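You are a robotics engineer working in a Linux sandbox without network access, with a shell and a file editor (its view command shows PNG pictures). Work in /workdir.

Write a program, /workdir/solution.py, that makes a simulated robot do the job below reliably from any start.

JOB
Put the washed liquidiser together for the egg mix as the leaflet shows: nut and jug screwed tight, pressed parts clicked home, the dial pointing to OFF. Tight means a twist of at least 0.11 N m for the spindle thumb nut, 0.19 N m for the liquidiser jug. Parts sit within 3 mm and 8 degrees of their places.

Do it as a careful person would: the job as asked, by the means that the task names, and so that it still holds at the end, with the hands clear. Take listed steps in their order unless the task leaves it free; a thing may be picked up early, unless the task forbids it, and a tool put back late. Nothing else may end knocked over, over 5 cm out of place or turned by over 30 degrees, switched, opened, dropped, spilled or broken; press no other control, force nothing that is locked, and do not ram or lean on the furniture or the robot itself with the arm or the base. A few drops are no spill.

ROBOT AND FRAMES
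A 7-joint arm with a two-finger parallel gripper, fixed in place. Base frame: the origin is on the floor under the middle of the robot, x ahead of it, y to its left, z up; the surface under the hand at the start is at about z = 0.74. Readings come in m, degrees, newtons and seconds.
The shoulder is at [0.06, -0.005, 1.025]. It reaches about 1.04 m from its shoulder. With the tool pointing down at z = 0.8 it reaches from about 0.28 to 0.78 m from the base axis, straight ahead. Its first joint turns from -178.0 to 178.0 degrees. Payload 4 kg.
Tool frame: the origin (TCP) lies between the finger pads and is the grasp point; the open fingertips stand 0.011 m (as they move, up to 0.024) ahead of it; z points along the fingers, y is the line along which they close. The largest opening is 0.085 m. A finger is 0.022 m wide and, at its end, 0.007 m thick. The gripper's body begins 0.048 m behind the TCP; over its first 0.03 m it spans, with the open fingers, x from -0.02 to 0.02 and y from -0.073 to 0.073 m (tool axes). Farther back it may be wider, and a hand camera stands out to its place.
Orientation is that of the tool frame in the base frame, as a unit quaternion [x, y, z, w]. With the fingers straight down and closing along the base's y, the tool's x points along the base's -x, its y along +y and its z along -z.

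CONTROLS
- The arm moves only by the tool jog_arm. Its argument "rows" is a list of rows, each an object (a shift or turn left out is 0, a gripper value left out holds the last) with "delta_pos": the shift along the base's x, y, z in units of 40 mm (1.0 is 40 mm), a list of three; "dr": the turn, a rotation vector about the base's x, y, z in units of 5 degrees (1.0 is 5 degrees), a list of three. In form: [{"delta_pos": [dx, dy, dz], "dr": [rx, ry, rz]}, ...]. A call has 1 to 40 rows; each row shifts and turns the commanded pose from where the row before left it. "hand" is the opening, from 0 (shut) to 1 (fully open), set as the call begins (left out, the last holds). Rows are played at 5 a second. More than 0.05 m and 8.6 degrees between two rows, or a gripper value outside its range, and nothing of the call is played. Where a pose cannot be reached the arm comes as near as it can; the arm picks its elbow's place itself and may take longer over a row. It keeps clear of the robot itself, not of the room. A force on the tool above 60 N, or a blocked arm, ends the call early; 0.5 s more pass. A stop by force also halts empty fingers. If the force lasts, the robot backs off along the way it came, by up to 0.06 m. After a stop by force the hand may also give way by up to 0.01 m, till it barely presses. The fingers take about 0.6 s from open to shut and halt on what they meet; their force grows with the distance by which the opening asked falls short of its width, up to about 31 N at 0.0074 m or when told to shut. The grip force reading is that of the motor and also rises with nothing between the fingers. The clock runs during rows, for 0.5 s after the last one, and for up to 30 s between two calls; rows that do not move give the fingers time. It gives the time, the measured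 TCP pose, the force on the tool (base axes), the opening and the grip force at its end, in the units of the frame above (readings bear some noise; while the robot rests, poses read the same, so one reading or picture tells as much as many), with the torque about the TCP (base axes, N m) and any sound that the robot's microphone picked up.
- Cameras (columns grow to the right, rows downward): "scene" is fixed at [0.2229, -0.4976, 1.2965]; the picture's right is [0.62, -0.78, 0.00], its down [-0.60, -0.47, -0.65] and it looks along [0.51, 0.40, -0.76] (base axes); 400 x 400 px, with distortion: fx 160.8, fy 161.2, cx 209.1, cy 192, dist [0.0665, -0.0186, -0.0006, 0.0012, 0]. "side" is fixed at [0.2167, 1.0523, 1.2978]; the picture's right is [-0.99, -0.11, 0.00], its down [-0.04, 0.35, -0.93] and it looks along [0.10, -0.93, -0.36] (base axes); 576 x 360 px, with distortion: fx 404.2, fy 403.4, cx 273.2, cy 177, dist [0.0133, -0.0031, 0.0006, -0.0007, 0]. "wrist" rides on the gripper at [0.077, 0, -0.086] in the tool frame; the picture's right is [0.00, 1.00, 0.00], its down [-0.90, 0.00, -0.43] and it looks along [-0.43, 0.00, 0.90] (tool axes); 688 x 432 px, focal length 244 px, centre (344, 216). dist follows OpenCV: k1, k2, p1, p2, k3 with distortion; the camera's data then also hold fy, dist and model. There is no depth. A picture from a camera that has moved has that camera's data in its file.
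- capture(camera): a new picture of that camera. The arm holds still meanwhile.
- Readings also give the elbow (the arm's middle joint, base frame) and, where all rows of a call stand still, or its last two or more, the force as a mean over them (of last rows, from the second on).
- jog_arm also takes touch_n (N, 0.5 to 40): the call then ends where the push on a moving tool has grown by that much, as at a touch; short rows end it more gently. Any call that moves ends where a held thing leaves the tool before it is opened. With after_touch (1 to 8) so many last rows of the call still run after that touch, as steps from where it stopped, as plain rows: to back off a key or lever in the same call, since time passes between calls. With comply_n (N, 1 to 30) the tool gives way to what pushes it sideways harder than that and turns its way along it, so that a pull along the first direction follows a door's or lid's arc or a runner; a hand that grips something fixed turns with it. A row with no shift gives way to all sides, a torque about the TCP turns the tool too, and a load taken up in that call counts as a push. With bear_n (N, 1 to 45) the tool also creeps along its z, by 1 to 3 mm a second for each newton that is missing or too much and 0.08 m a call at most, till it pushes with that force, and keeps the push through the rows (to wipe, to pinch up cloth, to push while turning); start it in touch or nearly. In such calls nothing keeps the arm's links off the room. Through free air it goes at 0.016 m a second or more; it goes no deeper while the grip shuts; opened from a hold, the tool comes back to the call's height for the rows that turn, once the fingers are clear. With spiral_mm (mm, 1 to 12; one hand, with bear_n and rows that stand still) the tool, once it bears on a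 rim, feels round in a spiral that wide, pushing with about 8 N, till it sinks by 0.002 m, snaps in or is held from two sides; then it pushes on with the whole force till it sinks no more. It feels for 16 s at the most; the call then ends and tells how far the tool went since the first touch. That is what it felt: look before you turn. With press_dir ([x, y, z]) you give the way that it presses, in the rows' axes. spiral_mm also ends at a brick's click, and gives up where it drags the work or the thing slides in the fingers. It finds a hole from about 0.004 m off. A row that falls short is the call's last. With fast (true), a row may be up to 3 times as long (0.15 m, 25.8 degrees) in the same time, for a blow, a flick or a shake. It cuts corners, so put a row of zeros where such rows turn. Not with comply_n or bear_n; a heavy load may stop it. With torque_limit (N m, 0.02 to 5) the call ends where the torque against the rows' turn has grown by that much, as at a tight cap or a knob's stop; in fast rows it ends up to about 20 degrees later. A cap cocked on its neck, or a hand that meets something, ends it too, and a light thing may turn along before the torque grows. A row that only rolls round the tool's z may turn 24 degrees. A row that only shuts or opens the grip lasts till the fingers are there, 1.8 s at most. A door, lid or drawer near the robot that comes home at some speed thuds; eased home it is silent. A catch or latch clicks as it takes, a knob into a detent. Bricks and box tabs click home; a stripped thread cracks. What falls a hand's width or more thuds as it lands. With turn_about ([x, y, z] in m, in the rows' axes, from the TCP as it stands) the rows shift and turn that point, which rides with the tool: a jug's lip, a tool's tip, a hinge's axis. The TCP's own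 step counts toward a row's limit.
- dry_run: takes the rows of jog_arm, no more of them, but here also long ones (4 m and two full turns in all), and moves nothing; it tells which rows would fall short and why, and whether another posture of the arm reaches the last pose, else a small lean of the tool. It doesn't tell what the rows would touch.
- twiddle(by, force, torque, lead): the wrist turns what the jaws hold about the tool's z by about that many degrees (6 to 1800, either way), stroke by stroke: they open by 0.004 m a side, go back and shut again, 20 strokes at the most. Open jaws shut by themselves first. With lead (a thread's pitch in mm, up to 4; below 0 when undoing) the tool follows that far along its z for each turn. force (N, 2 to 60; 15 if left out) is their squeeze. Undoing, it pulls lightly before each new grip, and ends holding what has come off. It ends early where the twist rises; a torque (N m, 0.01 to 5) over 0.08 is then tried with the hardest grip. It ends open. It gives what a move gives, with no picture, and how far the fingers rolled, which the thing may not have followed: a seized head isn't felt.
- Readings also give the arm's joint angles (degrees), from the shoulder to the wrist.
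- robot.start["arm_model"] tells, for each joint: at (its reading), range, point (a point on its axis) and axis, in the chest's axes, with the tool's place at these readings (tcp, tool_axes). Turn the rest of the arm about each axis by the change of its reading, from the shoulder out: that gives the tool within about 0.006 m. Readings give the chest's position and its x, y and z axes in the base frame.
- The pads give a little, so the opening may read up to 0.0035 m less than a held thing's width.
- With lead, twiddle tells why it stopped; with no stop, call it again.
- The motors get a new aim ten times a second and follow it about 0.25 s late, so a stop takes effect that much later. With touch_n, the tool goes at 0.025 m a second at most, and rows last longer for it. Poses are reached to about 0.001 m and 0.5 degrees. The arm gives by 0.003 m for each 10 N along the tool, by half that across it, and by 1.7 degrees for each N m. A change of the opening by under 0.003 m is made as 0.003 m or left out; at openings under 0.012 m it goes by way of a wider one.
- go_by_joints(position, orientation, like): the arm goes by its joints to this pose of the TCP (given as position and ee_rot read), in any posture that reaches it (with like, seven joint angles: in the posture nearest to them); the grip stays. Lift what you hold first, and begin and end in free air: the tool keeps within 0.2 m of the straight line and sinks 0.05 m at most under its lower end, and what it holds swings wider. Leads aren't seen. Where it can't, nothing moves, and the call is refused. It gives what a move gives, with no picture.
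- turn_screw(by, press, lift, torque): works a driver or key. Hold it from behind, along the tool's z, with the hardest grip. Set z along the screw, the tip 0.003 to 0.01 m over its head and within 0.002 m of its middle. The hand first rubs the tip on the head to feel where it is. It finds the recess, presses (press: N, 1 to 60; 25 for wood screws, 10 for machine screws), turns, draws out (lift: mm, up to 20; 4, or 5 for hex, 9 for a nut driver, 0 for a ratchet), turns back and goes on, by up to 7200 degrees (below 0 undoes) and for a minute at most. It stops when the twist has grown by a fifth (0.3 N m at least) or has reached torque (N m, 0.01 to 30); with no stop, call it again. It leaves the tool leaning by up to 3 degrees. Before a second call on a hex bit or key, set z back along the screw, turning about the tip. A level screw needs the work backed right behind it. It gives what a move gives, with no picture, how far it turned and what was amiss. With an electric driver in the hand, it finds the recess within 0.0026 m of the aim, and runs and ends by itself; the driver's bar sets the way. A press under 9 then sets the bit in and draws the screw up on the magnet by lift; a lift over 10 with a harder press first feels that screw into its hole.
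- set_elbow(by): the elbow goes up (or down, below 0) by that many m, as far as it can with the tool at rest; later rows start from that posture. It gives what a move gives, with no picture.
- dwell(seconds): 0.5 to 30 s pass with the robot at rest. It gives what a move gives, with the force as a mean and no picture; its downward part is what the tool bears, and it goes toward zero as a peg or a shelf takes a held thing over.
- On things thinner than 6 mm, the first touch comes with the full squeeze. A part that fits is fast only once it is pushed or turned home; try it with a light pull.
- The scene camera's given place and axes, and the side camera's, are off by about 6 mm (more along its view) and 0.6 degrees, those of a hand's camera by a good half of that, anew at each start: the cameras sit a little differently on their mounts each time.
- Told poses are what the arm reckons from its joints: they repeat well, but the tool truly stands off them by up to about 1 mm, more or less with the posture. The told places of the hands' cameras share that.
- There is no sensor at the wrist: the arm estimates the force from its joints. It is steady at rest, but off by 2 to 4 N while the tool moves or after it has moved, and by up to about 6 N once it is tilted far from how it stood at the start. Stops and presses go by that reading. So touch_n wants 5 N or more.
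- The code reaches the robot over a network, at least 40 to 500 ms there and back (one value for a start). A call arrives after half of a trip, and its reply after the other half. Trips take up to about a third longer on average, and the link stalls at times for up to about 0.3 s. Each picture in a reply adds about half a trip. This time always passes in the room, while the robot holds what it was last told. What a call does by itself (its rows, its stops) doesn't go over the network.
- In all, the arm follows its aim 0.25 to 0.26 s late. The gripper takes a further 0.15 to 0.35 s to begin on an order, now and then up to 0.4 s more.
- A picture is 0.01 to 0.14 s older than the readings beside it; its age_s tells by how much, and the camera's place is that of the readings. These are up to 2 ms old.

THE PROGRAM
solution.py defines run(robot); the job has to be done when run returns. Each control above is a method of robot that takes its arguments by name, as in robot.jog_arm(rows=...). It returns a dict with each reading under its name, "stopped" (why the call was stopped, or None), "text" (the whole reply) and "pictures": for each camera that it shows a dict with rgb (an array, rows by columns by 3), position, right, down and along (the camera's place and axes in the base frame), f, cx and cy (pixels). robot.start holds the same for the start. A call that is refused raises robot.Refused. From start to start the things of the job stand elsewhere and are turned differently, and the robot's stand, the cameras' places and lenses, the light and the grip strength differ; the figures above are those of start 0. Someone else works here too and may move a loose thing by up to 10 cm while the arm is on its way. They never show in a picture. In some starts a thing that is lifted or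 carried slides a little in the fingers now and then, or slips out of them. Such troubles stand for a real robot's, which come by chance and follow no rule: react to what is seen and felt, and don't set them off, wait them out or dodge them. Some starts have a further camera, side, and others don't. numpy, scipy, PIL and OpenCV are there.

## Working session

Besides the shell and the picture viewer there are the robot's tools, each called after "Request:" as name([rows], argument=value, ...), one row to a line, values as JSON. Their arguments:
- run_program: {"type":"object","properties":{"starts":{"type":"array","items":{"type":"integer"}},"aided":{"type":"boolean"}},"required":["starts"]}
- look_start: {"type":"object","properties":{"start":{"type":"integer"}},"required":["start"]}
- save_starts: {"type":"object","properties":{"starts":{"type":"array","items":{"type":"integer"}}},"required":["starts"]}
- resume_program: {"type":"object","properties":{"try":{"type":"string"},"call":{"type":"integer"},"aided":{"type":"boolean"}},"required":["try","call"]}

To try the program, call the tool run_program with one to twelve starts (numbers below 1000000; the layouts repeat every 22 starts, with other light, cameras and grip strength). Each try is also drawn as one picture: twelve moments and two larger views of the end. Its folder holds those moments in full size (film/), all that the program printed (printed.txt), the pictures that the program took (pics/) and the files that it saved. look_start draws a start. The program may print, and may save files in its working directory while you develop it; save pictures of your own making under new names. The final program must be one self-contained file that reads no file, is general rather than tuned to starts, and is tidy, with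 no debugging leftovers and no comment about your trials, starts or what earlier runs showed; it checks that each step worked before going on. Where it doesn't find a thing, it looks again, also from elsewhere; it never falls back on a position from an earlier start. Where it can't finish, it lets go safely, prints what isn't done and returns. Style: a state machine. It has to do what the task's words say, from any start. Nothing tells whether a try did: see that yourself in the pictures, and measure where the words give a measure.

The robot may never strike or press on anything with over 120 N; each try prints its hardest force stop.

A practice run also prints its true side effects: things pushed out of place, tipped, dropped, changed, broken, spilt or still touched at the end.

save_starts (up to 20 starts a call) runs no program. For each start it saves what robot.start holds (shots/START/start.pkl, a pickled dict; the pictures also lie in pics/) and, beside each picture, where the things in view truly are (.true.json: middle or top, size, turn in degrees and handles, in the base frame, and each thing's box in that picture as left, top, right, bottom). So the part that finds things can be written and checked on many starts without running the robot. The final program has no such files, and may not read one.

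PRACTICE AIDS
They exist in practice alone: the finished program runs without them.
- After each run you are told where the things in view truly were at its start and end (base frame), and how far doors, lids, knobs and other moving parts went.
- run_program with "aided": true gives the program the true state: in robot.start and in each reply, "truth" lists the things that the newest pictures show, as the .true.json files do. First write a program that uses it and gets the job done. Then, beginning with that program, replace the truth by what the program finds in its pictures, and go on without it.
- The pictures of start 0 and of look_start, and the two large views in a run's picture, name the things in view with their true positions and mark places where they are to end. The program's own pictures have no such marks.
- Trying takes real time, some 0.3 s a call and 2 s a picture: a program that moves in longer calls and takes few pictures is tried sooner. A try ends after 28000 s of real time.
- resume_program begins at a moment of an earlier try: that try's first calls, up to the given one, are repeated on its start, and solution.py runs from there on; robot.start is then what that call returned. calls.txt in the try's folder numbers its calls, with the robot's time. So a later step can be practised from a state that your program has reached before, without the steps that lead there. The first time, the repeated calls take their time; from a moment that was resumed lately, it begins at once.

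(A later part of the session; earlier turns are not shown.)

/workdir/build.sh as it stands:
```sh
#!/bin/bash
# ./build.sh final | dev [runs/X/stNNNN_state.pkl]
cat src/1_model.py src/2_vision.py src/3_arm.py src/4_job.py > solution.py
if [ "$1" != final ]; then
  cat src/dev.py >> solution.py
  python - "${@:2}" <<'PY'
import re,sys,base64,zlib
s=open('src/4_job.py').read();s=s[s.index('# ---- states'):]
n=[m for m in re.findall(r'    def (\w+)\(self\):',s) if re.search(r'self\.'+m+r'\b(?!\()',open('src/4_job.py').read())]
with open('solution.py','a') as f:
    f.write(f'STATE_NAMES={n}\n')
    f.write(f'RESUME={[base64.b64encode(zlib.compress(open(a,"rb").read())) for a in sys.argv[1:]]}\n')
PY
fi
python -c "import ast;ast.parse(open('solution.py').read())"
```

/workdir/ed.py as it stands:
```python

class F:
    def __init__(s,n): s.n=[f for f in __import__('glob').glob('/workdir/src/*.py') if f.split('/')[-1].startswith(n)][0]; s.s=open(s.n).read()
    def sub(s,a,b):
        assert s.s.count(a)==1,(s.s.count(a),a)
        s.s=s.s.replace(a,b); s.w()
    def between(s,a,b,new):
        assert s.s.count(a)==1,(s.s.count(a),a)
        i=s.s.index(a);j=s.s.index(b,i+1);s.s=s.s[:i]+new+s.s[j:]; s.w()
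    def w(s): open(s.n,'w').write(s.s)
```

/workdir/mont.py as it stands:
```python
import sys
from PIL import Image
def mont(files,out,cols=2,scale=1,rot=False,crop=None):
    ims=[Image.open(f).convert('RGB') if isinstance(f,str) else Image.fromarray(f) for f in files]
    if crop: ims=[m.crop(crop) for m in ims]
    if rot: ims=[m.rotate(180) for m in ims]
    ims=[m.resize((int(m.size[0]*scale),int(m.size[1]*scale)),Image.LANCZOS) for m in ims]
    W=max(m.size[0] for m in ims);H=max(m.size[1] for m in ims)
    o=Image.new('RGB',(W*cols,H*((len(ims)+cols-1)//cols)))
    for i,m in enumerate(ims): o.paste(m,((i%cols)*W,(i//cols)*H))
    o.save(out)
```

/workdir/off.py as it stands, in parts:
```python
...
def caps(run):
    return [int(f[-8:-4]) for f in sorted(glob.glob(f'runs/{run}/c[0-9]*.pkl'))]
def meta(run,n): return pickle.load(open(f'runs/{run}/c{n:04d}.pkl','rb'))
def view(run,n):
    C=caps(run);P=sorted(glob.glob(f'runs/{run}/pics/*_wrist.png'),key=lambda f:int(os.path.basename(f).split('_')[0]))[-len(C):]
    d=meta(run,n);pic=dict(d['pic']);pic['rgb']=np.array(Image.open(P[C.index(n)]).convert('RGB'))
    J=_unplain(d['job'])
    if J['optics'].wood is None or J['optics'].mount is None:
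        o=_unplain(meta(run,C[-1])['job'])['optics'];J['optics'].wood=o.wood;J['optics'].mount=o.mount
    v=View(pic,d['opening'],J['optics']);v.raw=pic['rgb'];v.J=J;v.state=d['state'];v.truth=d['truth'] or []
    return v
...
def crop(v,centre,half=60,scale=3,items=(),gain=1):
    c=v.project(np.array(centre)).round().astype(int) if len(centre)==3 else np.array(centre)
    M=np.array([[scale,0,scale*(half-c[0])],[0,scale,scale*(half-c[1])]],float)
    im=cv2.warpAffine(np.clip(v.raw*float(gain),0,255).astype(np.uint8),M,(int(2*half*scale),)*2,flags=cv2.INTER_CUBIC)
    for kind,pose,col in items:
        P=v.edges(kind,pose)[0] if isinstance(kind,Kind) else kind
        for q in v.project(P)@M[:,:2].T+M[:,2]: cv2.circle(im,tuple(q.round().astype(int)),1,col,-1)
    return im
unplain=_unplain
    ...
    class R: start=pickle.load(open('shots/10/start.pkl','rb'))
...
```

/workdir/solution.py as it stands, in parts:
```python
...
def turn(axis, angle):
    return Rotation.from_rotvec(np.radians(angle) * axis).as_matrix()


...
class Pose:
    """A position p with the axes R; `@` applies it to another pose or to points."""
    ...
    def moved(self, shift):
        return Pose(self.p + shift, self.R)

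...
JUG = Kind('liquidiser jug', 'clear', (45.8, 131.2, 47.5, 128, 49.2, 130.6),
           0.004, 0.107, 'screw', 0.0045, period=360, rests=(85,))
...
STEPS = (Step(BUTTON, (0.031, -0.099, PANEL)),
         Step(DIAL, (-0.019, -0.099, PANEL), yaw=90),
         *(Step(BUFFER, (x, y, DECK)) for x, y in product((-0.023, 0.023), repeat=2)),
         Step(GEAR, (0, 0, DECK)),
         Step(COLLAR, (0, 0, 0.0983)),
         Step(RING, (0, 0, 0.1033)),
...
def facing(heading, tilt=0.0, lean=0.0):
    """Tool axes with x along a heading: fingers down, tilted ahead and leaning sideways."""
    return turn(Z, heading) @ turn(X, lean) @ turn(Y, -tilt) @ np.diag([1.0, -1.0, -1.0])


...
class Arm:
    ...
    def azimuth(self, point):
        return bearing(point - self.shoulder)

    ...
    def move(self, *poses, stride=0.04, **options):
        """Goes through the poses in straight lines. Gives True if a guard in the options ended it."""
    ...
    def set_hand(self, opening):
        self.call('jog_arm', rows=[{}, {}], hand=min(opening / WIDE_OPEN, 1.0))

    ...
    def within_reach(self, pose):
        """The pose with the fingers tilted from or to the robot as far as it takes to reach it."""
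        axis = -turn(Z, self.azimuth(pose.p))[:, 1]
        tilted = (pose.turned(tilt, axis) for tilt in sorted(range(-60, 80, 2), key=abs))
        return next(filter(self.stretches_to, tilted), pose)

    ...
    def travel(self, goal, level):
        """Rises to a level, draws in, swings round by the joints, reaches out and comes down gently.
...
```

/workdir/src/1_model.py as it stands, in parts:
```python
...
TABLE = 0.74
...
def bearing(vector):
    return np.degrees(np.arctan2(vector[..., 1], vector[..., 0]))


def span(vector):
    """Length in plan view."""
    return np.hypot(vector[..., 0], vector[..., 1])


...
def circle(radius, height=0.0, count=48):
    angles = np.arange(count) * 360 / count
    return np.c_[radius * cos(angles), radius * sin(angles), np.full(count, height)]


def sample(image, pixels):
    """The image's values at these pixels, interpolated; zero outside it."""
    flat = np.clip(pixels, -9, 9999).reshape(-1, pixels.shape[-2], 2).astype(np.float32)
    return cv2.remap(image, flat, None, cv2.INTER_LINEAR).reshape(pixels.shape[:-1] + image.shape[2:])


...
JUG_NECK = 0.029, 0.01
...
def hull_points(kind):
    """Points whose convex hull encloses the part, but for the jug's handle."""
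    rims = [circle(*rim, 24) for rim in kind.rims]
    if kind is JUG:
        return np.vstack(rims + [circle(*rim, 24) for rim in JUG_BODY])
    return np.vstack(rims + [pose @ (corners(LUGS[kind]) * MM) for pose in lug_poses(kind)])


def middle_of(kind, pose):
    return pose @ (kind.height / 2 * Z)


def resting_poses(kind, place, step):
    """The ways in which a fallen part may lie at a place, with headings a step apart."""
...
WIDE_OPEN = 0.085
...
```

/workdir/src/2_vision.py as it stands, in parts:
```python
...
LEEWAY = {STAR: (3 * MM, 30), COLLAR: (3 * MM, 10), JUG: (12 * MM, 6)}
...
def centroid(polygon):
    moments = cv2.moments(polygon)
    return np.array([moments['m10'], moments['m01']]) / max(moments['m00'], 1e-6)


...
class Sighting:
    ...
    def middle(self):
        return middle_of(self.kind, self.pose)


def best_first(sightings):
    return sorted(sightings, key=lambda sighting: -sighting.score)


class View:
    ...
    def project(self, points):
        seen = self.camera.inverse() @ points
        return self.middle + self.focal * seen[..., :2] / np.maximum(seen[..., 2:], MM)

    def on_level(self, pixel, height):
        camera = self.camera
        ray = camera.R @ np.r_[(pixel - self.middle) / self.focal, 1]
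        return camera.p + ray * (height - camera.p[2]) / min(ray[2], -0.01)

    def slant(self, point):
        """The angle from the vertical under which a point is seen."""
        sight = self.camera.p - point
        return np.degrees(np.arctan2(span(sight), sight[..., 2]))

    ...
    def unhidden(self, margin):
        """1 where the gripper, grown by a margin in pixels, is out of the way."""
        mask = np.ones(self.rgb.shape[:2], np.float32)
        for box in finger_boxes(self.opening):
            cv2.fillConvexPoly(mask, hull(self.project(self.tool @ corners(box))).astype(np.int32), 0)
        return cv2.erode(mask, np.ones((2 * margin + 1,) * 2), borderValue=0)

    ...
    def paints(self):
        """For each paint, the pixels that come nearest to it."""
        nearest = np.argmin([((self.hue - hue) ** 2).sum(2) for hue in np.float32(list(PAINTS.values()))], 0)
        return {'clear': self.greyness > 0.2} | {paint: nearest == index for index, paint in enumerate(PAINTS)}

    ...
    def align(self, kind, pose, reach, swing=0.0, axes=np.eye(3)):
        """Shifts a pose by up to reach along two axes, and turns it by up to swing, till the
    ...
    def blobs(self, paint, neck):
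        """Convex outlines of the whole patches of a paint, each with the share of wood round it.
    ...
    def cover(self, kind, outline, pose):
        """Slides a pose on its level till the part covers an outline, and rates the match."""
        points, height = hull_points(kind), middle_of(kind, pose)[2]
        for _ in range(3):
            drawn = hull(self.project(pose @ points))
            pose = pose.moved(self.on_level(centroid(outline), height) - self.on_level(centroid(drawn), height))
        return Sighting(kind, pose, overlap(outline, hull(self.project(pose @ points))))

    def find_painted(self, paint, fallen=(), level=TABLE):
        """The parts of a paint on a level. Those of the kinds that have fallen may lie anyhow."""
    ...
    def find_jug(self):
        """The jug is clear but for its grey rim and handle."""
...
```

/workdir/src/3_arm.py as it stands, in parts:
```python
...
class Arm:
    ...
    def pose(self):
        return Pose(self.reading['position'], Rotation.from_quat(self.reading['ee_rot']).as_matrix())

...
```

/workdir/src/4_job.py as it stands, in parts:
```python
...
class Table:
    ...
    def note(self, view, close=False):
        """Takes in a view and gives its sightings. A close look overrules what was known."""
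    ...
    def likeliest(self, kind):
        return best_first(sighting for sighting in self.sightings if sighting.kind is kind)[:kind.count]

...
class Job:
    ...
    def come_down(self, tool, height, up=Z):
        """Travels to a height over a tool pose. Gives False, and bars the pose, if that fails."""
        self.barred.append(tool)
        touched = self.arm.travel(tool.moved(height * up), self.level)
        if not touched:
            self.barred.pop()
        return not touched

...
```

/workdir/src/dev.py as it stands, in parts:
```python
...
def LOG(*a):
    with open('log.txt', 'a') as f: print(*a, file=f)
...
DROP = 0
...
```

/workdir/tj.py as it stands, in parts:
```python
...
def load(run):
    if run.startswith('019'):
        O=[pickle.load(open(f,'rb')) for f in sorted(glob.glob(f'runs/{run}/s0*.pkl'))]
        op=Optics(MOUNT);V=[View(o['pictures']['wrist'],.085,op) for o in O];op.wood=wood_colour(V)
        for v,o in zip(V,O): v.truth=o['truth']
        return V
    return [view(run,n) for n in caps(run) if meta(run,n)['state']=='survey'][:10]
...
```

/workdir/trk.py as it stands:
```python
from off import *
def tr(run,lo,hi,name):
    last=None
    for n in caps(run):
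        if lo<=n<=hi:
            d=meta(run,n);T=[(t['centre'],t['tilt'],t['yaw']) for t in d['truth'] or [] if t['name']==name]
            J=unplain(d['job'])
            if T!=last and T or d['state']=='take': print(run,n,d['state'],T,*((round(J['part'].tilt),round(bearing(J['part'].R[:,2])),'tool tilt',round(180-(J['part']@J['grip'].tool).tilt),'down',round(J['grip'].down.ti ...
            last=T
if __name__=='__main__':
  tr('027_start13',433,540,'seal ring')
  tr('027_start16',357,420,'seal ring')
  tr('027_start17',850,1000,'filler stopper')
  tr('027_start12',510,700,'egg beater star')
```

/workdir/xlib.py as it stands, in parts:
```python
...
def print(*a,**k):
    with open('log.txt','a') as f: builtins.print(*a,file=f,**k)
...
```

```bash
cd /workdir && cat > t.py <<'E'
from ed import F
f=F('dev')
f.sub("DROP = 0\n","DROP = 0\nTIP = 0\n")
f.sub("""            if DROP and name""","""            if TIP and name == 'choose':
                if job.step: return None
                job.step, job.early = STEPS[12], True
                jug = job.table.likeliest(JUG)[0].pose; a = job.arm.azimuth(jug.p) + np.random.default_rng(int(jug.p[0] * 1e5)).uniform(-TIP, TIP)
                d = turn(Z, a)[:, 0]; job.arm.set_hand(0); LOG('   tipping towards', a)
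                t = job.arm.within_reach(Pose(jug.p + 0.11 * d + 0.135 * Z, facing(job.arm.azimuth(jug.p))))
                job.arm.travel(t.moved(-0.1 * d), job.level); job.arm.move(t.moved(-0.02 * d), stride=0.01); job.arm.move(t.moved(0.07 * Z), stride=0.02)
                return job.locate
            if DROP and name""")
E
python t.py; ./build.sh dev; echo "TIP=45" >> solution.py; python - <<'E'
import json,glob,numpy as np
for s in range(22):
    for f in glob.glob(f'/workdir/shots/{s}/pics/*.true.json'):
        d=json.load(open(f));d=d if isinstance(d,list) else d.get('things',d)
        T=[t for t in d if t['name']=='liquidiser jug']
        if T: c=T[0].get('centre',T[0].get('middle'));print(s,round(np.hypot(c[0]-.06,c[1]),2),end='; ');break
E
```

```text
0 0.74; 1 0.69; 2 0.73; 3 0.74; 4 0.87; 5 0.64; 6 0.62; 7 0.85; 8 0.71; 9 0.75; 10 0.72; 11 0.93; 12 0.77; 13 0.78; 14 0.59; 15 0.88; 16 0.64; 17 0.65; 18 0.76; 19 0.72; 20 0.73; 21 0.75; 
```

Request:
run_program(starts=[5,6,14,16,17], aided=true)

```text
start 5: the program ran to its end; ended at 1297 s after 322 calls; force stops 0; side effects: jb jug is still touched; picture: runs/036_start5/film.png
truly, at the start (base frame, m): liquidiser base middle [0.597, -0.141, 0.798], turned -86.0 degrees; jug collar middle [0.565, 0.282, 0.765], turned -49.0 degrees; seal ring middle [0.649, 0.485, 0.744], turned 67.0 degrees; frothing disc middle [0.524, 0.092, 0.746], turned 22.0 degrees; egg beater star middle [0.693, 0.018, 0.746], turned -131.0 degrees; drive gear middle [0.462, -0.023, 0.746], turned -120.0 degrees; rubber buffer middle [0.449, 0.043, 0.746], turned 54.0 degrees; rubber buffer middle [0.335, 0.227, 0.746], turned -79.0 degrees; rubber buffer middle [0.594, 0.083, 0.746], turned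 19.0 degrees; rubber buffer middle [0.67, 0.21, 0.746], turned -176.0 degrees; spindle thumb nut middle [0.473, 0.418, 0.748], turned -90.0 degrees; liquidiser jug middle [0.6, -0.337, 0.806], turned -124.0 degrees; jug lid middle [0.425, -0.505, 0.754], turned 43.0 degrees; filler stopper middle [0.409, -0.017, 0.752], turned 85.0 degrees; speed dial middle [0.439, -0.225, 0.749], turned -106.0 degrees; pulse button middle [0.437, -0.073, 0.747], turned 155.0 degrees
truly, at the end (base frame, m): liquidiser base middle [0.597, -0.141, 0.798], turned -86.0 degrees; jug collar middle [0.565, 0.282, 0.765], turned -49.0 degrees; seal ring middle [0.649, 0.485, 0.744], turned 67.0 degrees; frothing disc middle [0.524, 0.092, 0.746], turned 22.0 degrees; egg beater star middle [0.693, 0.018, 0.746], turned -131.0 degrees; drive gear middle [0.462, -0.023, 0.746], turned -120.0 degrees; rubber buffer middle [0.67, 0.21, 0.746], turned -176.0 degrees; spindle thumb nut middle [0.473, 0.418, 0.748], turned -90.0 degrees; liquidiser jug middle [0.685, -0.39, 0.903], turned 53.0 degrees; jug lid middle [0.425, -0.505, 0.754], turned 43.0 degrees; filler stopper middle [0.409, -0.017, 0.752], turned 85.0 degrees; speed dial middle [0.439, -0.225, 0.749], turned -106.0 degrees; pulse button middle [0.437, -0.073, 0.747], turned 155.0 degrees
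Stopped: the liquidiser jug could not be fitted. Not fitted: pulse button, speed dial, rubber buffer, rubber buffer, rubber buffer, rubber buffer, drive gear, jug collar, seal ring, frothing disc, egg beater star, spindle thumb nut, liquidiser jug, jug lid, filler stopper.

start 6: the program ran to its end; ended at 138 s after 57 calls; force stops 0; side effects: none; picture: runs/036_start6/film.png
truly, at the start (base frame, m): liquidiser base middle [0.571, 0.088, 0.798], turned -10.0 degrees; jug collar middle [0.667, 0.329, 0.765], turned -45.0 degrees; seal ring middle [0.4, 0.23, 0.744], turned 42.0 degrees; frothing disc middle [0.518, 0.456, 0.746], turned 146.0 degrees; egg beater star middle [0.609, 0.585, 0.746], turned 13.0 degrees; rubber buffer middle [0.325, 0.337, 0.746], turned 144.0 degrees; rubber buffer middle [0.35, 0.373, 0.746], turned -111.0 degrees; rubber buffer middle [0.721, 0.463, 0.746], turned -117.0 degrees; rubber buffer middle [0.466, 0.239, 0.746], turned 98.0 degrees; spindle thumb nut middle [0.411, 0.377, 0.748], turned 177.0 degrees; liquidiser jug middle [0.644, -0.202, 0.806], turned 6.0 degrees; jug lid middle [0.479, -0.281, 0.754], turned -111.0 degrees; filler stopper middle [0.581, -0.11, 0.752], turned -170.0 degrees; speed dial middle [0.448, -0.067, 0.749], turned 47.0 degrees; pulse button middle [0.693, -0.338, 0.747], turned 76.0 degrees
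truly, at the end (base frame, m): liquidiser base middle [0.571, 0.088, 0.798], turned -10.0 degrees; jug collar middle [0.667, 0.329, 0.765], turned -45.0 degrees; seal ring middle [0.4, 0.23, 0.744], turned 42.0 degrees; frothing disc middle [0.518, 0.456, 0.746], turned 146.0 degrees; egg beater star middle [0.609, 0.585, 0.746], turned 13.0 degrees; drive gear middle [0.711, 0.04, 0.746], turned 26.0 degrees; spindle thumb nut middle [0.411, 0.377, 0.748], turned 177.0 degrees; liquidiser jug middle [0.708, -0.26, 0.806], turned 10.0 degrees; jug lid middle [0.479, -0.281, 0.754], turned -111.0 degrees; filler stopper middle [0.581, -0.11, 0.752], turned -170.0 degrees; speed dial middle [0.448, -0.067, 0.749], turned 47.0 degrees; pulse button middle [0.693, -0.338, 0.747], turned 76.0 degrees

start 14: the program ran to its end; ended at 1431 s after 332 calls; force stops 0; side effects: none; picture: runs/036_start14/film.png
truly, at the start (base frame, m): liquidiser base middle [0.451, 0.031, 0.798], turned -103.0 degrees; jug collar middle [0.608, 0.197, 0.765], turned -109.0 degrees; seal ring middle [0.651, 0.339, 0.744], turned 68.0 degrees; frothing disc middle [0.531, 0.428, 0.746], turned 20.0 degrees; egg beater star middle [0.418, 0.272, 0.746], turned -176.0 degrees; drive gear middle [0.674, -0.085, 0.746], turned -49.0 degrees; rubber buffer middle [0.639, 0.051, 0.746], turned 97.0 degrees; rubber buffer middle [0.374, -0.092, 0.746], turned 1.0 degrees; rubber buffer middle [0.633, -0.024, 0.746], turned -156.0 degrees; rubber buffer middle [0.566, 0.329, 0.746], turned 51.0 degrees; spindle thumb nut middle [0.49, -0.16, 0.748], turned 120.0 degrees; liquidiser jug middle [0.608, -0.228, 0.806], turned 84.0 degrees; jug lid middle [0.459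, -0.376, 0.754], turned -164.0 degrees; filler stopper middle [0.743, -0.121, 0.752], turned 95.0 degrees; speed dial middle [0.432, -0.212, 0.749], turned 141.0 degrees; pulse button middle [0.387, -0.283, 0.747], turned -113.0 degrees
truly, at the end (base frame, m): liquidiser base middle [0.451, 0.031, 0.798], turned -103.0 degrees; jug collar middle [0.608, 0.197, 0.765], turned -109.0 degrees; seal ring middle [0.651, 0.339, 0.744], turned 68.0 degrees; frothing disc middle [0.531, 0.428, 0.746], turned 20.0 degrees; egg beater star middle [0.418, 0.272, 0.746], turned -176.0 degrees; liquidiser jug middle [0.702, -0.301, 0.774], turned -151.0 degrees; jug lid middle [0.459, -0.376, 0.754], turned -164.0 degrees; filler stopper middle [0.743, -0.121, 0.752], turned 95.0 degrees; speed dial middle [0.432, -0.212, 0.749], turned 141.0 degrees
Stopped: the liquidiser jug could not be fitted. Not fitted: pulse button, speed dial, rubber buffer, rubber buffer, rubber buffer, rubber buffer, drive gear, jug collar, seal ring, frothing disc, egg beater star, spindle thumb nut, liquidiser jug, jug lid, filler stopper.

start 16: the program ran to its end; ended at 455 s after 154 calls; force stops 0; side effects: none; picture: runs/036_start16/film.png
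truly, at the start (base frame, m): liquidiser base middle [0.648, -0.046, 0.798], turned -88.0 degrees; jug collar middle [0.343, 0.153, 0.765], turned 82.0 degrees; seal ring middle [0.637, 0.298, 0.744], turned 137.0 degrees; frothing disc middle [0.707, 0.456, 0.746], turned -82.0 degrees; egg beater star middle [0.594, 0.477, 0.746], turned 18.0 degrees; drive gear middle [0.746, 0.178, 0.746], turned 70.0 degrees; rubber buffer middle [0.451, 0.167, 0.746], turned -41.0 degrees; rubber buffer middle [0.481, 0.321, 0.746], turned -70.0 degrees; rubber buffer middle [0.547, 0.396, 0.746], turned 64.0 degrees; rubber buffer middle [0.573, 0.232, 0.746], turned 81.0 degrees; spindle thumb nut middle [0.555, 0.327, 0.748], turned -39.0 degrees; liquidiser jug middle [0.659, -0.216, 0.806], turned -58.0 degrees; jug lid middle [0.356, -0.325, 0.754], turned 36.0 degrees; filler stopper middle [0.454, -0.148, 0.752], turned 29.0 degrees; speed dial middle [0.597, 0.114, 0.749], turned 123.0 degrees; pulse button middle [0.518, 0.068, 0.747], turned 124.0 degrees
truly, at the end (base frame, m): liquidiser base middle [0.648, -0.046, 0.798], turned -88.0 degrees; jug collar middle [0.343, 0.153, 0.765], turned 82.0 degrees; seal ring middle [0.637, 0.298, 0.744], turned 137.0 degrees; frothing disc middle [0.707, 0.456, 0.746], turned -82.0 degrees; egg beater star middle [0.594, 0.477, 0.746], turned 18.0 degrees; drive gear middle [0.746, 0.178, 0.746], turned 70.0 degrees; rubber buffer middle [0.547, 0.396, 0.746], turned 64.0 degrees; spindle thumb nut middle [0.555, 0.327, 0.748], turned -39.0 degrees; liquidiser jug middle [0.641, -0.487, 0.775], turned -142.0 degrees; jug lid middle [0.356, -0.325, 0.754], turned 36.0 degrees; filler stopper middle [0.454, -0.148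, 0.752], turned 29.0 degrees; speed dial middle [0.597, 0.114, 0.749], turned 123.0 degrees; pulse button middle [0.518, 0.068, 0.747], turned 124.0 degrees; upper waffle plate middle [0.435, -0.783, 0.764], turned -80.0 degrees
Stopped: the liquidiser jug was not found. Not fitted: pulse button, speed dial, rubber buffer, rubber buffer, rubber buffer, rubber buffer, drive gear, jug collar, seal ring, frothing disc, egg beater star, spindle thumb nut, liquidiser jug, jug lid, filler stopper.

start 17: the program ran to its end; ended at 1718 s after 387 calls; force stops 0; side effects: none; picture: runs/036_start17/film.png
truly, at the start (base frame, m): liquidiser base middle [0.428, -0.494, 0.798], turned 47.0 degrees; jug collar middle [0.595, -0.442, 0.765], turned -70.0 degrees; seal ring middle [0.613, -0.02, 0.744], turned -151.0 degrees; frothing disc middle [0.791, -0.31, 0.746], turned -50.0 degrees; egg beater star middle [0.529, -0.19, 0.746], turned -158.0 degrees; drive gear middle [0.661, -0.313, 0.746], turned -47.0 degrees; rubber buffer middle [0.367, -0.369, 0.746], turned 180.0 degrees; rubber buffer middle [0.467, -0.344, 0.746], turned -49.0 degrees; rubber buffer middle [0.721, -0.072, 0.746], turned 47.0 degrees; rubber buffer middle [0.496, -0.362, 0.746], turned 179.0 degrees; spindle thumb nut middle [0.728, -0.403, 0.748], turned 52.0 degrees; liquidiser jug middle [0.268, -0.62, 0.806], turned 28.0 degrees; jug lid middle [0.138, -0.461, 0.754], turned 64.0 degrees; filler stopper middle [0.172, -0.57, 0.752], turned -58.0 degrees; speed dial middle [0.39, -0.27, 0.749], turned -122.0 degrees; pulse button middle [0.276, -0.357, 0.747], turned 123.0 degrees
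truly, at the end (base frame, m): liquidiser base middle [0.428, -0.494, 0.798], turned 47.0 degrees; jug collar middle [0.595, -0.442, 0.765], turned -70.0 degrees; seal ring middle [0.613, -0.02, 0.744], turned -151.0 degrees; frothing disc middle [0.791, -0.31, 0.746], turned -50.0 degrees; egg beater star middle [0.529, -0.19, 0.746], turned -158.0 degrees; drive gear middle [0.661, -0.313, 0.746], turned -47.0 degrees; rubber buffer middle [0.367, -0.369, 0.746], turned 180.0 degrees; rubber buffer middle [0.721, -0.072, 0.746], turned 47.0 degrees; spindle thumb nut middle [0.728, -0.403, 0.748], turned 52.0 degrees; liquidiser jug middle [0.456, -0.927, 0.775], turned -29.0 degrees; jug lid middle [0.138, -0.461, 0.754], turned 64.0 degrees; filler stopper middle [0.172, -0.57, 0.752], turned -58.0 degrees; speed dial middle [0.39, -0.27, 0.749], turned -122.0 degrees; pulse button middle [0.276, -0.357, 0.747], turned 123.0 degrees
Stopped: the liquidiser jug was not found. Not fitted: pulse button, speed dial, rubber buffer, rubber buffer, rubber buffer, rubber buffer, drive gear, jug collar, seal ring, frothing disc, egg beater star, spindle thumb nut, liquidiser jug, jug lid, filler stopper.
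```

```bash
cd /workdir; python sm.py 036; python -c "
from trk import *
for s in (5,6,14,16,17): tr(f'036_start{s}',38,2000,'liquidiser jug')
"
```

```text
036_start14  @0:SB jug@45:llSlSlal<LOST105>lal<LOST119>lal<LOST133>llal<LOST152>llal<LOST171>lal<LOST185>lal<LOST199>llal<LOST218>llal<LOST237>lal<LOST251>lal<LOST265>llal<LOST284>llal<LOST303>lal<LOST317>la<BACK330><LOST331><LOWER331><BACK331>
     . 284 jog {} t 1203.7 [0.7084, -0.2729, 0.8843] stopped in row 3: the held thing left the tool; the commanded pose is now the measured one
     . 303 jog {} t 1302.4 [0.7138, -0.2785, 0.8783] stopped in row 3: the held thing left the tool; the commanded pose is now the measured one
     . 317 jog {} t 1366.8 [0.7109, -0.2797, 0.8869] stopped in row 3: the held thing left the tool; the commanded pose is now the measured one
     . 331 jog {} t 1429.9 [0.7077, -0.272, 0.8761] stopped in row 3: the held thing left the tool; the commanded pose is now the measured one
     END 0 the liquidiser jug could not be fitted real 2377
036_start16  @0:SB jug@45:llSlSlSlallSl<BACK153>
     . 126 jog {} t 381.4 [0.7189, -0.2603, 0.9289] out of reach, approached as far as the arm can: row 4 (row 4: joint 4 at its end (1 is at the shoulder); short by 0.011 m and 0.0 degrees)
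     . 127 jog {'hand': 1.0} t 382.9 [0.7193, -0.2604, 0.9298] heard: thud
     END 0 the liquidiser jug was not found real 886
036_start17  @0:SB jug@45:llSlal<LOST84>lal<LOST98>llal<LOST117>llal<LOST136>llal<LOST155>llal<LOST174>lal<LOST188>llal<LOST207>lal<LOST221>llal<LOST240>llal<LOST259>llal<LOST278>llal<LOST297>llallSlSlSl<BACK386>
     . 259 jog {} t 1193.2 [0.2857, -0.7392, 0.881] stopped in row 3: the held thing left the tool; the commanded pose is now the measured one
     . 278 jog {} t 1295.8 [0.2851, -0.7371, 0.8805] stopped in row 3: the held thing left the tool; the commanded pose is now the measured one
     . 297 jog {} t 1399.3 [0.2883, -0.7327, 0.8838] stopped in row 3: the held thing left the tool; the commanded pose is now the measured one
     . 318 jog {'hand': 1.0} t 1506.2 [0.2938, -0.7261, 0.9504] heard: thud
     END 0 the liquidiser jug was not found real 2768
036_start5  @0:SB jug@45:llSlal<BACK84><LOST85>llal<LOST104>lal<LOST118>llal<LOST137>llal<LOST156>lal<LOST170>lal<LOST184>llal<LOST203>llal<LOST222>lal<LOST236>llal<LOST255>llal<LOST274>lal<LOST288>lal<LOST302>lla<BACK320><BACK321>
     . 274 jog {} t 1098.4 [0.6671, -0.4041, 0.8536] stopped in row 2: the held thing left the tool; the commanded pose is now the measured one
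     . 288 jog {} t 1152.4 [0.661, -0.3948, 0.8923] stopped in row 3: the held thing left the tool; the commanded pose is now the measured one
     . 302 jog {} t 1205.5 [0.657, -0.3909, 0.876] stopped in row 3: the held thing left the tool; the commanded pose is now the measured one
     . 321 jog {} t 1295.0 [0.66, -0.3934, 0.897] out of reach, approached as far as the arm can: row 3 (row 3: joint 4 at its end (1 is at the shoulder); short by 0.011 m and 0.0 degrees)
     END 0 the liquidiser jug could not be fitted real 2351
036_start6  @0:SB jug@45:lla
     END 0 None real 196
036_start5 38 find_base [([0.6, -0.337, 0.806], 0, -124.0)]
036_start5 52 locate [([0.682, -0.407, 0.775], 86, 77.0)]
036_start5 93 locate [([0.695, -0.409, 0.775], 86, 66.0)]
036_start5 112 locate [([0.692, -0.405, 0.775], 86, 67.0)]
036_start5 126 locate [([0.69, -0.403, 0.775], 86, 67.0)]
036_start5 145 locate [([0.687, -0.402, 0.774], 86, 67.0)]
036_start5 164 locate [([0.684, -0.401, 0.775], 86, 67.0)]
036_start5 178 locate [([0.682, -0.399, 0.774], 86, 67.0)]
036_start5 192 locate [([0.682, -0.399, 0.774], 86, 66.0)]
036_start5 211 locate [([0.695, -0.398, 0.775], 86, 56.0)]
036_start5 230 locate [([0.695, -0.398, 0.775], 86, 55.0)]
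036_start5 244 locate [([0.693, -0.395, 0.775], 86, 55.0)]
036_start5 263 locate [([0.689, -0.395, 0.775], 86, 56.0)]
036_start5 282 locate [([0.689, -0.394, 0.774], 86, 57.0)]
036_start5 296 locate [([0.686, -0.39, 0.775], 86, 57.0)]
036_start5 310 locate [([0.684, -0.39, 0.774], 86, 57.0)]
036_start6 38 find_base [([0.644, -0.202, 0.806], 0, 6.0)]
036_start6 52 locate [([0.708, -0.26, 0.806], 0, 10.0)]
036_start14 38 find_base [([0.608, -0.228, 0.806], 0, 84.0)]
036_start14 52 locate [([0.711, -0.305, 0.775], 86, -164.0)]
036_start14 113 locate [([0.71, -0.304, 0.775], 86, -163.0)]
036_start14 127 locate [([0.71, -0.303, 0.774], 86, -163.0)]
036_start14 141 locate [([0.709, -0.303, 0.774], 86, -162.0)]
036_start14 160 locate [([0.708, -0.304, 0.774], 86, -161.0)]
036_start14 179 locate [([0.707, -0.303, 0.775], 86, -160.0)]
036_start14 193 locate [([0.706, -0.302, 0.775], 86, -159.0)]
036_start14 207 locate [([0.706, -0.303, 0.774], 86, -158.0)]
036_start14 226 locate [([0.706, -0.303, 0.774], 86, -157.0)]
036_start14 245 locate [([0.705, -0.302, 0.775], 86, -156.0)]
036_start14 259 locate [([0.704, -0.302, 0.775], 86, -155.0)]
036_start14 273 locate [([0.704, -0.302, 0.774], 86, -154.0)]
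036_start14 292 locate [([0.703, -0.301, 0.774], 86, -153.0)]
036_start14 311 locate [([0.702, -0.302, 0.775], 86, -153.0)]
036_start14 325 locate [([0.702, -0.301, 0.775], 86, -152.0)]
036_start16 38 find_base [([0.659, -0.216, 0.806], 0, -58.0)]
036_start16 52 locate [([0.737, -0.246, 0.775], 86, 86.0)]
036_start16 132 locate [([0.641, -0.487, 0.775], 86, -142.0)]
036_start17 38 find_base [([0.268, -0.62, 0.806], 0, 28.0)]
036_start17 52 locate [([0.25, -0.752, 0.775], 86, 139.0)]
036_start17 92 locate [([0.251, -0.749, 0.775], 86, 138.0)]
036_start17 106 locate [([0.252, -0.749, 0.774], 86, 138.0)]
036_start17 125 locate [([0.252, -0.748, 0.774], 86, 137.0)]
036_start17 144 locate [([0.253, -0.747, 0.775], 86, 137.0)]
036_start17 163 locate [([0.252, -0.745, 0.774], 86, 137.0)]
036_start17 182 locate [([0.252, -0.743, 0.775], 86, 137.0)]
036_start17 196 locate [([0.254, -0.742, 0.775], 86, 136.0)]
036_start17 215 locate [([0.254, -0.741, 0.774], 86, 136.0)]
036_start17 229 locate [([0.257, -0.742, 0.774], 86, 136.0)]
036_start17 248 locate [([0.257, -0.741, 0.775], 86, 135.0)]
036_start17 267 locate [([0.259, -0.74, 0.775], 86, 135.0)]
036_start17 286 locate [([0.259, -0.738, 0.775], 86, 135.0)]
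036_start17 305 locate [([0.258, -0.738, 0.774], 86, 136.0)]
036_start17 323 locate [([0.456, -0.927, 0.775], 86, -29.0)]
```

```bash
cd /workdir && cat > t.py <<'E'
from off import *
ims=[]
for s in (5,14,16,17):
    r=f'036_start{s}'
    st=sorted(glob.glob(f'runs/{r}/st*_approach.pkl'))[0];d=pickle.load(open(st,'rb'));J=unplain(d['job']);n=d['n']
    v=view(r,n);p=J['part'];t=[t for t in v.truth if t['name']==JUG.name][0]
    print(s,n,p.p,p.tilt,bearing(p.R[:,2]),middle_of(JUG,p),t)
    ims.append(crop(v,middle_of(JUG,p),90,1.5,[(p@hull_points(JUG),None,(255,0,0)),(p@circle(*JUG_NECK),None,(0,255,0))],1.2))
Image.fromarray(np.hstack(ims)).save('v/a.png')
E
python t.py; awk '/STATE approach jug/{c++} c==1' runs/036_start14/log.txt | grep -v " fit " | head -10 | cut -c1-200
```

```text
5 78 [ 0.615 -0.411  0.778] 85.0 -10.562983213749026 [ 0.68  -0.423  0.783] {'name': 'liquidiser jug', 'centre': [0.682, -0.407, 0.775], 'size': [0.134, 0.098, 0.132], 'yaw': 77.0, 'tilt': 86, 'foot_top_z': [0.693, 0.856]}
14 99 [ 0.711 -0.238  0.778] 85.0 -76.31113760324486 [ 0.726 -0.301  0.783] {'name': 'liquidiser jug', 'centre': [0.711, -0.305, 0.775], 'size': [0.134, 0.098, 0.132], 'yaw': -164.0, 'tilt': 86, 'foot_top_z': [0.693, 0.856]}
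16 120 [ 0.672 -0.26   0.778] 85.0 -2.0921922682208045 [ 0.738 -0.262  0.783] {'name': 'liquidiser jug', 'centre': [0.737, -0.246, 0.775], 'size': [0.134, 0.098, 0.132], 'yaw': 86.0, 'tilt': 86, 'foot_top_z': [0.693, 0.856]}
17 78 [ 0.304 -0.716  0.778] 85.0 -133.20091589158378 [ 0.26  -0.764  0.783] {'name': 'liquidiser jug', 'centre': [0.25, -0.752, 0.775], 'size': [0.134, 0.098, 0.132], 'yaw': 139.0, 'tilt': 86, 'foot_top_z': [0.693, 0.856]}
STATE approach jug call 99 real 604 cpu 226 turned 0
     . 100 jog {'hand': np.float64(0.894)} t 310.6 [0.6986, -0.2892, 0.9404] F [-0.8, -0.8, 0.8] w 0.076 0.0 j [-25, 42, -1, 71, 1, 43, 0]
     . 101 jog {} t 312.7 [0.6065, -0.2474, 0.9403] F [0.8, -0.4, 0.7] w 0.076 0.1 j [-25, 44, 0, 59, 1, 76, 0]
     . 102 go_ {} t 316.3 [0.6113, -0.2373, 0.9405] F [-0.6, -1.6, 0.3] w 0.076 0.1 j [-23, 44, 2, 60, -1, 76, -52]
     . 103 jog {} t 317.9 [0.7222, -0.2854, 0.9403] F [0.0, -0.7, 1.0] w 0.076 0.0 j [-23, 60, 3, 27, -3, 85, -52]
     . 104 jog {'touch_n': 12} t 324.5 [0.723, -0.2853, 0.8134] F [-0.1, -0.2, 0.0] w 0.0785 9.2 j [-23, 74, 3, 20, -3, 86, -52] stopped in row 4: touch
STATE locate jug call 104 real 624 cpu 227 turned 0
     . 105 jog {} t 325.9 [0.7229, -0.2856, 0.8771] F [0.1, -0.5, 0.7] w 0.076 0.0 j [-23, 75, 4, 6, -4, 98, -53] out of reach, approached as far as the arm can: row 3 (row 3: joint 4 at its end (1 is
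STATE lost jug call 105 real 625 cpu 227 turned 0
STATE back_off jug call 105 real 625 cpu 227 turned 0
```

View /workdir/v/a.png

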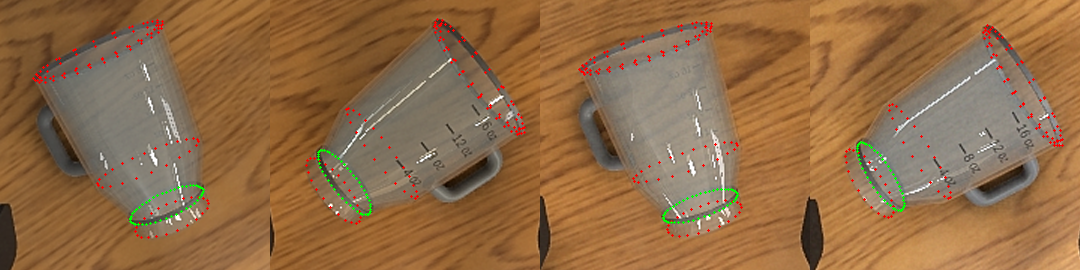

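```bash
cd /workdir && cat > t.py <<'E'
from ed import F
f=F('4')
f.sub("        if self.kind is JUG or self.counts[self.step, 'searches']:","        if self.counts[self.step, 'searches']:")
f.sub('''            self.table.sightings.remove(sighting)
            for found in self.table.note(view, close=True):''','''            self.table.sightings.remove(sighting)
            if self.kind is JUG and not any(view.find_jug()):
                self.table.fallen.add(JUG)
            for found in self.table.note(view, close=True):''')
f.sub('''        self.arm.set_hand(self.grip.approach)
        arrived = self.come_down(tool, depth, self.part.R[:, 2] if self.kind is JUG else Z)
''','''        by_rim = self.kind is JUG and self.grip.width == JUG.width
        self.arm.set_hand(self.grip.approach)
        arrived = self.come_down(tool, depth, self.part.R[:, 2] if by_rim else Z)
''')
f=F('3')
f.sub("hand=min(opening / WIDE_OPEN, 1.0)","hand=min(float(opening) / WIDE_OPEN, 1.0)")
E
python t.py; cat > t.py <<'E'
from off import *
for r,lo,hi in (('036_start14',50,75),('036_start16',50,75),('036_start5',50,55),('036_start17',50,55),('032_start51',440,470)):
    o=[]
    for n in caps(r):
        if lo<=n<=hi:
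            v=view(r,n);T=[t for t in v.truth if t['name']==JUG.name]
            if not T or v.slant(np.array(T[0]['centre']))>52: continue
            F=[s for s in v.find_painted('clear',{JUG}) if s.pose.tilt>10];U=list(v.find_jug())
            o.append((n,round(v.slant(np.array(T[0]['centre']))),[(round(float(span(s.middle-T[0]['centre'])),3),round(float(s.score),2)) for s in F],len(U)))
    print(r,o)
E
python t.py
```

```text
036_start14 [(52, 25, [], 0), (55, 49, [], 0), (57, 35, [], 0), (59, 38, [], 0), (61, 52, [], 0), (69, 28, [], 0), (71, 21, [], 0), (73, 49, [], 0)]
036_start16 [(52, 19, [], 0), (55, 51, [], 0), (57, 37, [], 0), (59, 35, [], 0), (61, 49, [], 0), (67, 49, [], 0), (69, 22, [], 0), (71, 26, [], 0), (73, 51, [], 0)]
036_start5 [(52, 22, [], 0), (55, 46, [(0.017, 0.11)], 0)]
036_start17 [(52, 24, [], 0), (55, 39, [], 0)]
032_start51 [(445, 11, [], 0), (448, 41, [], 0), (450, 46, [], 0), (464, 38, [(0.013, 0.12)], 0), (466, 25, [(0.015, 0.12)], 1)]
```

```bash
cd /workdir && cat > t.py <<'E'
from off import *
ims=[]
for r,n in (('036_start14',52),('036_start16',52),('036_start5',52),('036_start17',52),('032_start51',445),('036_start14',71),('036_start16',69),('032_start51',466)):
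    v=view(r,n);c=np.array([t for t in v.truth if t['name']==JUG.name][0]['centre']);px=v.project(c)
    o=[]
    for neck in (1,5,9,15):
        for outline,wood in v.blobs('clear',neck):
            if cv2.pointPolygonTest(outline,tuple(px),False)>0:
                foot=v.on_level(centroid(outline),TABLE)
                C=best_first(v.cover(JUG,outline,g) for g in resting_poses(JUG,foot,10))[:8]
                A=best_first(v.align(JUG,k.pose,*LEEWAY[JUG]) for k in C)
                o.append((neck,round(float(wood),2),round(C[0].score,2),round(float(A[0].score),2),round(A[0].pose.tilt),round(float(span(A[0].middle-c)),3)))
    print(r,n,o)
    v.raw=np.uint8(v.raw*0.7+70*v.paints['clear'][...,None]*np.array([0,1,0]));ims.append(crop(v,c,90,0.75))
Image.fromarray(np.hstack(ims)).save('v/a.png')
E
python t.py
```

```text
036_start14 52 []
036_start16 52 []
036_start5 52 []
036_start17 52 []
032_start51 445 []
036_start14 71 []
036_start16 69 []
032_start51 466 [(1, 1.0, 0.74, 0.12, 85, 0.015), (5, 1.0, 0.74, 0.12, 85, 0.016), (9, 0.95, 0.78, 0.12, 85, 0.016), (15, 0.95, 0.9, 0.12, 85, 0.015)]
```

View /workdir/v/a.png

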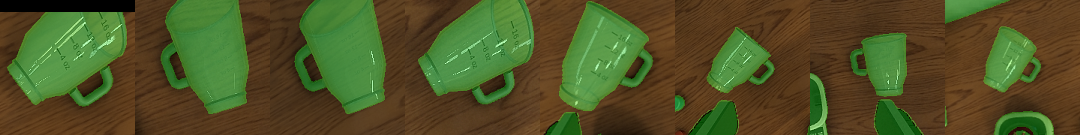

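```bash
cd /workdir && cat > t.py <<'E'
from ed import F
f=F('2')
f.sub("            if clear[window][distance < 2].all():","            if paint == JUG.paint or seen[window][distance < 2].all():")
f.sub("        clear = self.unhidden(10) > 0\n","        seen = self.unhidden(10) > 0\n")
f.sub("ndimage.label(mask & clear,","ndimage.label(mask & seen,")
f.sub('''        """Convex outlines of the whole patches of a paint, each with the share of wood round it.
        Patches are parted where they are narrower than a neck, in pixels."""''','''        """Convex outlines of the patches of a paint, each with the share of wood round it. Patches are
        parted where they are narrower than a neck, in pixels. Only the jug may be partly hidden."""''')
E
python t.py; cat > t.py <<'E'
from off import *
R=(('036_start14',50,75),('036_start16',50,75),('036_start5',50,79),('036_start17',50,79),('032_start51',440,470),('029_start10',540,580))
for r,lo,hi in R[int(sys.argv[1])::2]:
    o=[];fp=[]
    for n in caps(r):
        if lo<=n<=hi:
            v=view(r,n);T=[t for t in v.truth if t['name']==JUG.name];c=np.array(T[0]['centre']) if T else np.zeros(3)
            F=[s for s in v.find_painted('clear',{JUG}) if s.pose.tilt>10];U=list(v.find_jug())
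            fp+=[(n,s.middle[:2].round(2).tolist(),round(float(s.score),2),round(s.pose.tilt)) for s in F+U if span(s.middle-c)>.04 or s in U]
            if T and v.slant(c)<52:o.append((n,round(v.slant(c)),[(round(float(span(s.middle-c)),3),round(bearing(s.pose.R[:,2])),round(float(s.score),2)) for s in F if span(s.middle-c)<.04]))
    print(r,*o,'\n   FP',fp)
E
python t.py 0 > /tmp/a & python t.py 1; wait; cat /tmp/a
```

```text
036_start16 (52, 19, [(0.013, -3, 0.09)]) (55, 51, []) (57, 37, []) (59, 35, []) (61, 49, [(0.016, 37, 0.11)]) (67, 49, [(0.007, 11, 0.13)]) (69, 22, [(0.015, -2, 0.13)]) (71, 26, [(0.016, -2, 0.12)]) (73, 51, []) 
   FP [(52, [0.85, 0.06], 0.08, 85), (71, [0.85, 0.07], 0.15, 85), (71, [0.7, -0.03], 0.09, 85)]
036_start17 (52, 24, [(0.014, -131, 0.09)]) (55, 39, []) (57, 50, []) (71, 48, []) (73, 22, [(0.014, -131, 0.11)]) (78, 3, [(0.015, -133, 0.12)]) 
   FP [(59, [0.7, -0.52], 0.12, 85), (61, [0.43, 0.69], 0.13, 85)]
029_start10 (547, 8, [(0.013, 125, 0.1)]) (550, 19, [(0.018, 124, 0.16)]) (552, 35, [(0.018, 123, 0.17)]) (554, 51, [(0.017, 123, 0.17)]) (566, 36, []) (568, 6, [(0.011, 126, 0.11)]) (573, 3, [(0.015, 125, 0.12)]) (580, 28, []) 
   FP [(556, [0.47, 0.7], 0.14, 85), (564, [0.53, -0.47], 0.14, 85), (568, [0.53, -0.49], 0.16, 85)]
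036_start14 (52, 25, []) (55, 49, [(0.03, -83, 0.13)]) (57, 35, [(0.019, -157, 0.08)]) (59, 38, []) (61, 52, []) (69, 28, [(0.02, -78, 0.13)]) (71, 21, [(0.014, -75, 0.17)]) (73, 49, [(0.021, -78, 0.17)]) 
   FP [(61, [0.68, -0.26], 0.11, 85), (61, [0.29, 0.18], 0.08, 85), (63, [0.48, 0.06], 0.11, 85)]
036_start5 (52, 22, [(0.014, -12, 0.08)]) (55, 46, [(0.017, -10, 0.11)]) (57, 35, []) (59, 43, [(0.015, -11, 0.08)]) (69, 37, [(0.011, 3, 0.14)]) (71, 14, [(0.017, -10, 0.12)]) (73, 43, [(0.019, -7, 0.11)]) (78, 4, [(0.017, -11, 0.12)]) 
   FP [(52, [0.63, -0.13], 0.1, 85)]
032_start51 (445, 11, [(0.016, -93, 0.12)]) (448, 41, []) (450, 46, []) (464, 38, [(0.013, -90, 0.12)]) (466, 25, [(0.015, -92, 0.12)]) 
   FP [(454, [0.41, 0.69], 0.15, 85), (454, [0.22, 0.64], 0.13, 85), (456, [0.1, 0.81], 0.14, 85), (460, [0.35, 0.68], 0.15, 85), (464, [0.32, -0.6], 0.12, 85), (466, [0.35, -0.55], 0.11, 0)]
```

```bash
cd /workdir && cat > t.py <<'E'
from off import *
R=(('036_start14',50,75),('036_start16',50,75),('036_start5',50,79),('036_start17',50,79),('032_start51',440,470),('029_start10',540,580))
for r,lo,hi in R[int(sys.argv[1])::2]:
    o=[];fp=[]
    for n in caps(r):
        if lo<=n<=hi:
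            v=view(r,n);T=[t for t in v.truth if t['name']==JUG.name];c=np.array(T[0]['centre']) if T else np.zeros(3)
            best={}
            for neck in (5,15):
              for outline,wood in v.blobs('clear',neck):
                foot=v.on_level(centroid(outline),TABLE)
                if wood<.3 or v.slant(foot)>52 or cv2.contourArea(outline)<1500: continue
                k=best_first(v.cover(JUG,outline,g) for g in resting_poses(JUG,foot,10)[1:])[0]
                if k.score>.65: key=span(k.middle-c)<.06;best[key]=max(best.get(key,(0,)),(round(k.score,2),round(float(wood),2)))
            for key,x in best.items(): (o if key else fp).append(x)
    print(r,*sorted(o),'\n   FP',*sorted(fp))
if sys.argv[1]=='1':
  for r in ('032_start46','032_start49','032_start50','032_start52','032_start56','032_start57'):
    o=[]
    for n in caps(r):
        d=meta(r,n)
        if d['state']=='locate':
            J=[s for s in unplain(d['job'])['table'].sightings if s.kind is JUG]
            if not J: continue
            v=view(r,n);px=v.project(J[0].pose@circle(.8*JUG.radius,.005))
            o.append(round(float(sample(np.float32(v.paints['wood']&~v.paints['clear'])*v.unhidden(10),px).mean()),2))
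    print(r,o)
E
python t.py 0 > /tmp/a & python t.py 1; wait; cat /tmp/a
```

```text
036_start16 (0.7, 0.85) (0.79, 0.61) (0.8, 0.83) (0.82, 0.85) (0.85, 0.82) (0.87, 0.95) (0.89, 0.85) (0.92, 0.87) 
   FP (0.68, 0.85) (0.68, 0.92) (0.72, 0.71) (0.76, 0.76) (0.78, 0.91) (0.83, 0.93) (0.83, 1.0) (0.85, 0.94)
036_start17 (0.72, 0.79) (0.79, 0.83) (0.89, 0.91) (0.9, 0.95) (0.91, 0.92) 
   FP (0.76, 0.91) (0.78, 0.61) (0.79, 0.62) (0.8, 0.86) (0.84, 0.72) (0.86, 0.75)
029_start10 (0.76, 0.89) (0.9, 0.94) (0.9, 0.95) (0.9, 0.95) (0.92, 0.92) (0.93, 0.95) 
   FP (0.65, 1.0) (0.78, 0.54) (0.84, 0.52) (0.87, 0.79)
032_start46 [0.0, 0.0, 0.21, 0.0, 0.4, 0.0, 0.21, 0.0, 0.0, 0.41, 0.0, 0.1, 0.0, 0.0, 0.0, 0.0, 0.0, 0.0, 0.0, 0.0, 0.01, 0.63, 0.0]
032_start49 [0.0, 0.0, 0.0, 0.0, 0.0, 0.0, 0.0, 0.0, 0.0, 0.0, 0.0, 0.0, 0.0, 0.0, 0.0, 0.0, 0.19, 0.38, 0.0, 0.0, 0.49, 0.01]
032_start50 [0.28, 0.0, 0.25, 0.0, 0.0, 0.0, 0.14, 0.48, 0.0, 0.0, 0.0, 0.0, 0.0, 0.0, 0.0, 0.0, 0.0, 0.0, 0.0, 0.0, 0.0, 0.0, 0.23, 0.0, 0.34, 0.46, 0.04]
032_start52 [0.32, 0.52, 0.0, 0.0, 0.0, 0.0, 0.0, 0.0, 0.0, 0.0, 0.0, 0.0, 0.0, 0.0, 0.0, 0.0, 0.25, 0.06]
032_start56 [0.27, 0.62, 0.0, 0.0, 0.0, 0.0, 0.0, 0.0, 0.61, 0.0, 0.0, 0.0, 0.42, 0.3, 0.49, 0.02, 0.18]
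032_start57 [0.0, 0.0, 0.0, 0.0, 0.19, 0.0, 0.0, 0.0, 0.0, 0.0, 0.0, 0.0, 0.0, 0.0, 0.29, 0.42, 0.0, 0.0, 0.27]
036_start14 (0.74, 0.86) (0.77, 0.82) (0.84, 0.86) (0.85, 0.61) (0.86, 0.86) (0.87, 0.83) (0.91, 0.94) (0.92, 0.93) 
   FP (0.73, 0.92) (0.73, 0.98) (0.74, 0.85) (0.76, 0.92) (0.81, 0.59) (0.88, 0.69)
036_start5 (0.86, 0.81) (0.87, 0.84) (0.87, 0.92) (0.9, 0.94) (0.91, 0.91) (0.91, 1.0) (0.92, 0.96) 
   FP (0.75, 0.89) (0.76, 0.99) (0.76, 1.0) (0.78, 0.99) (0.85, 0.6) (0.87, 1.0)
032_start51 (0.89, 0.91) (0.9, 0.92) (0.9, 0.95) 
   FP (0.71, 0.69) (0.71, 0.83) (0.77, 0.67) (0.81, 0.69) (0.81, 0.99) (0.82, 0.92) (0.84, 1.0)
```

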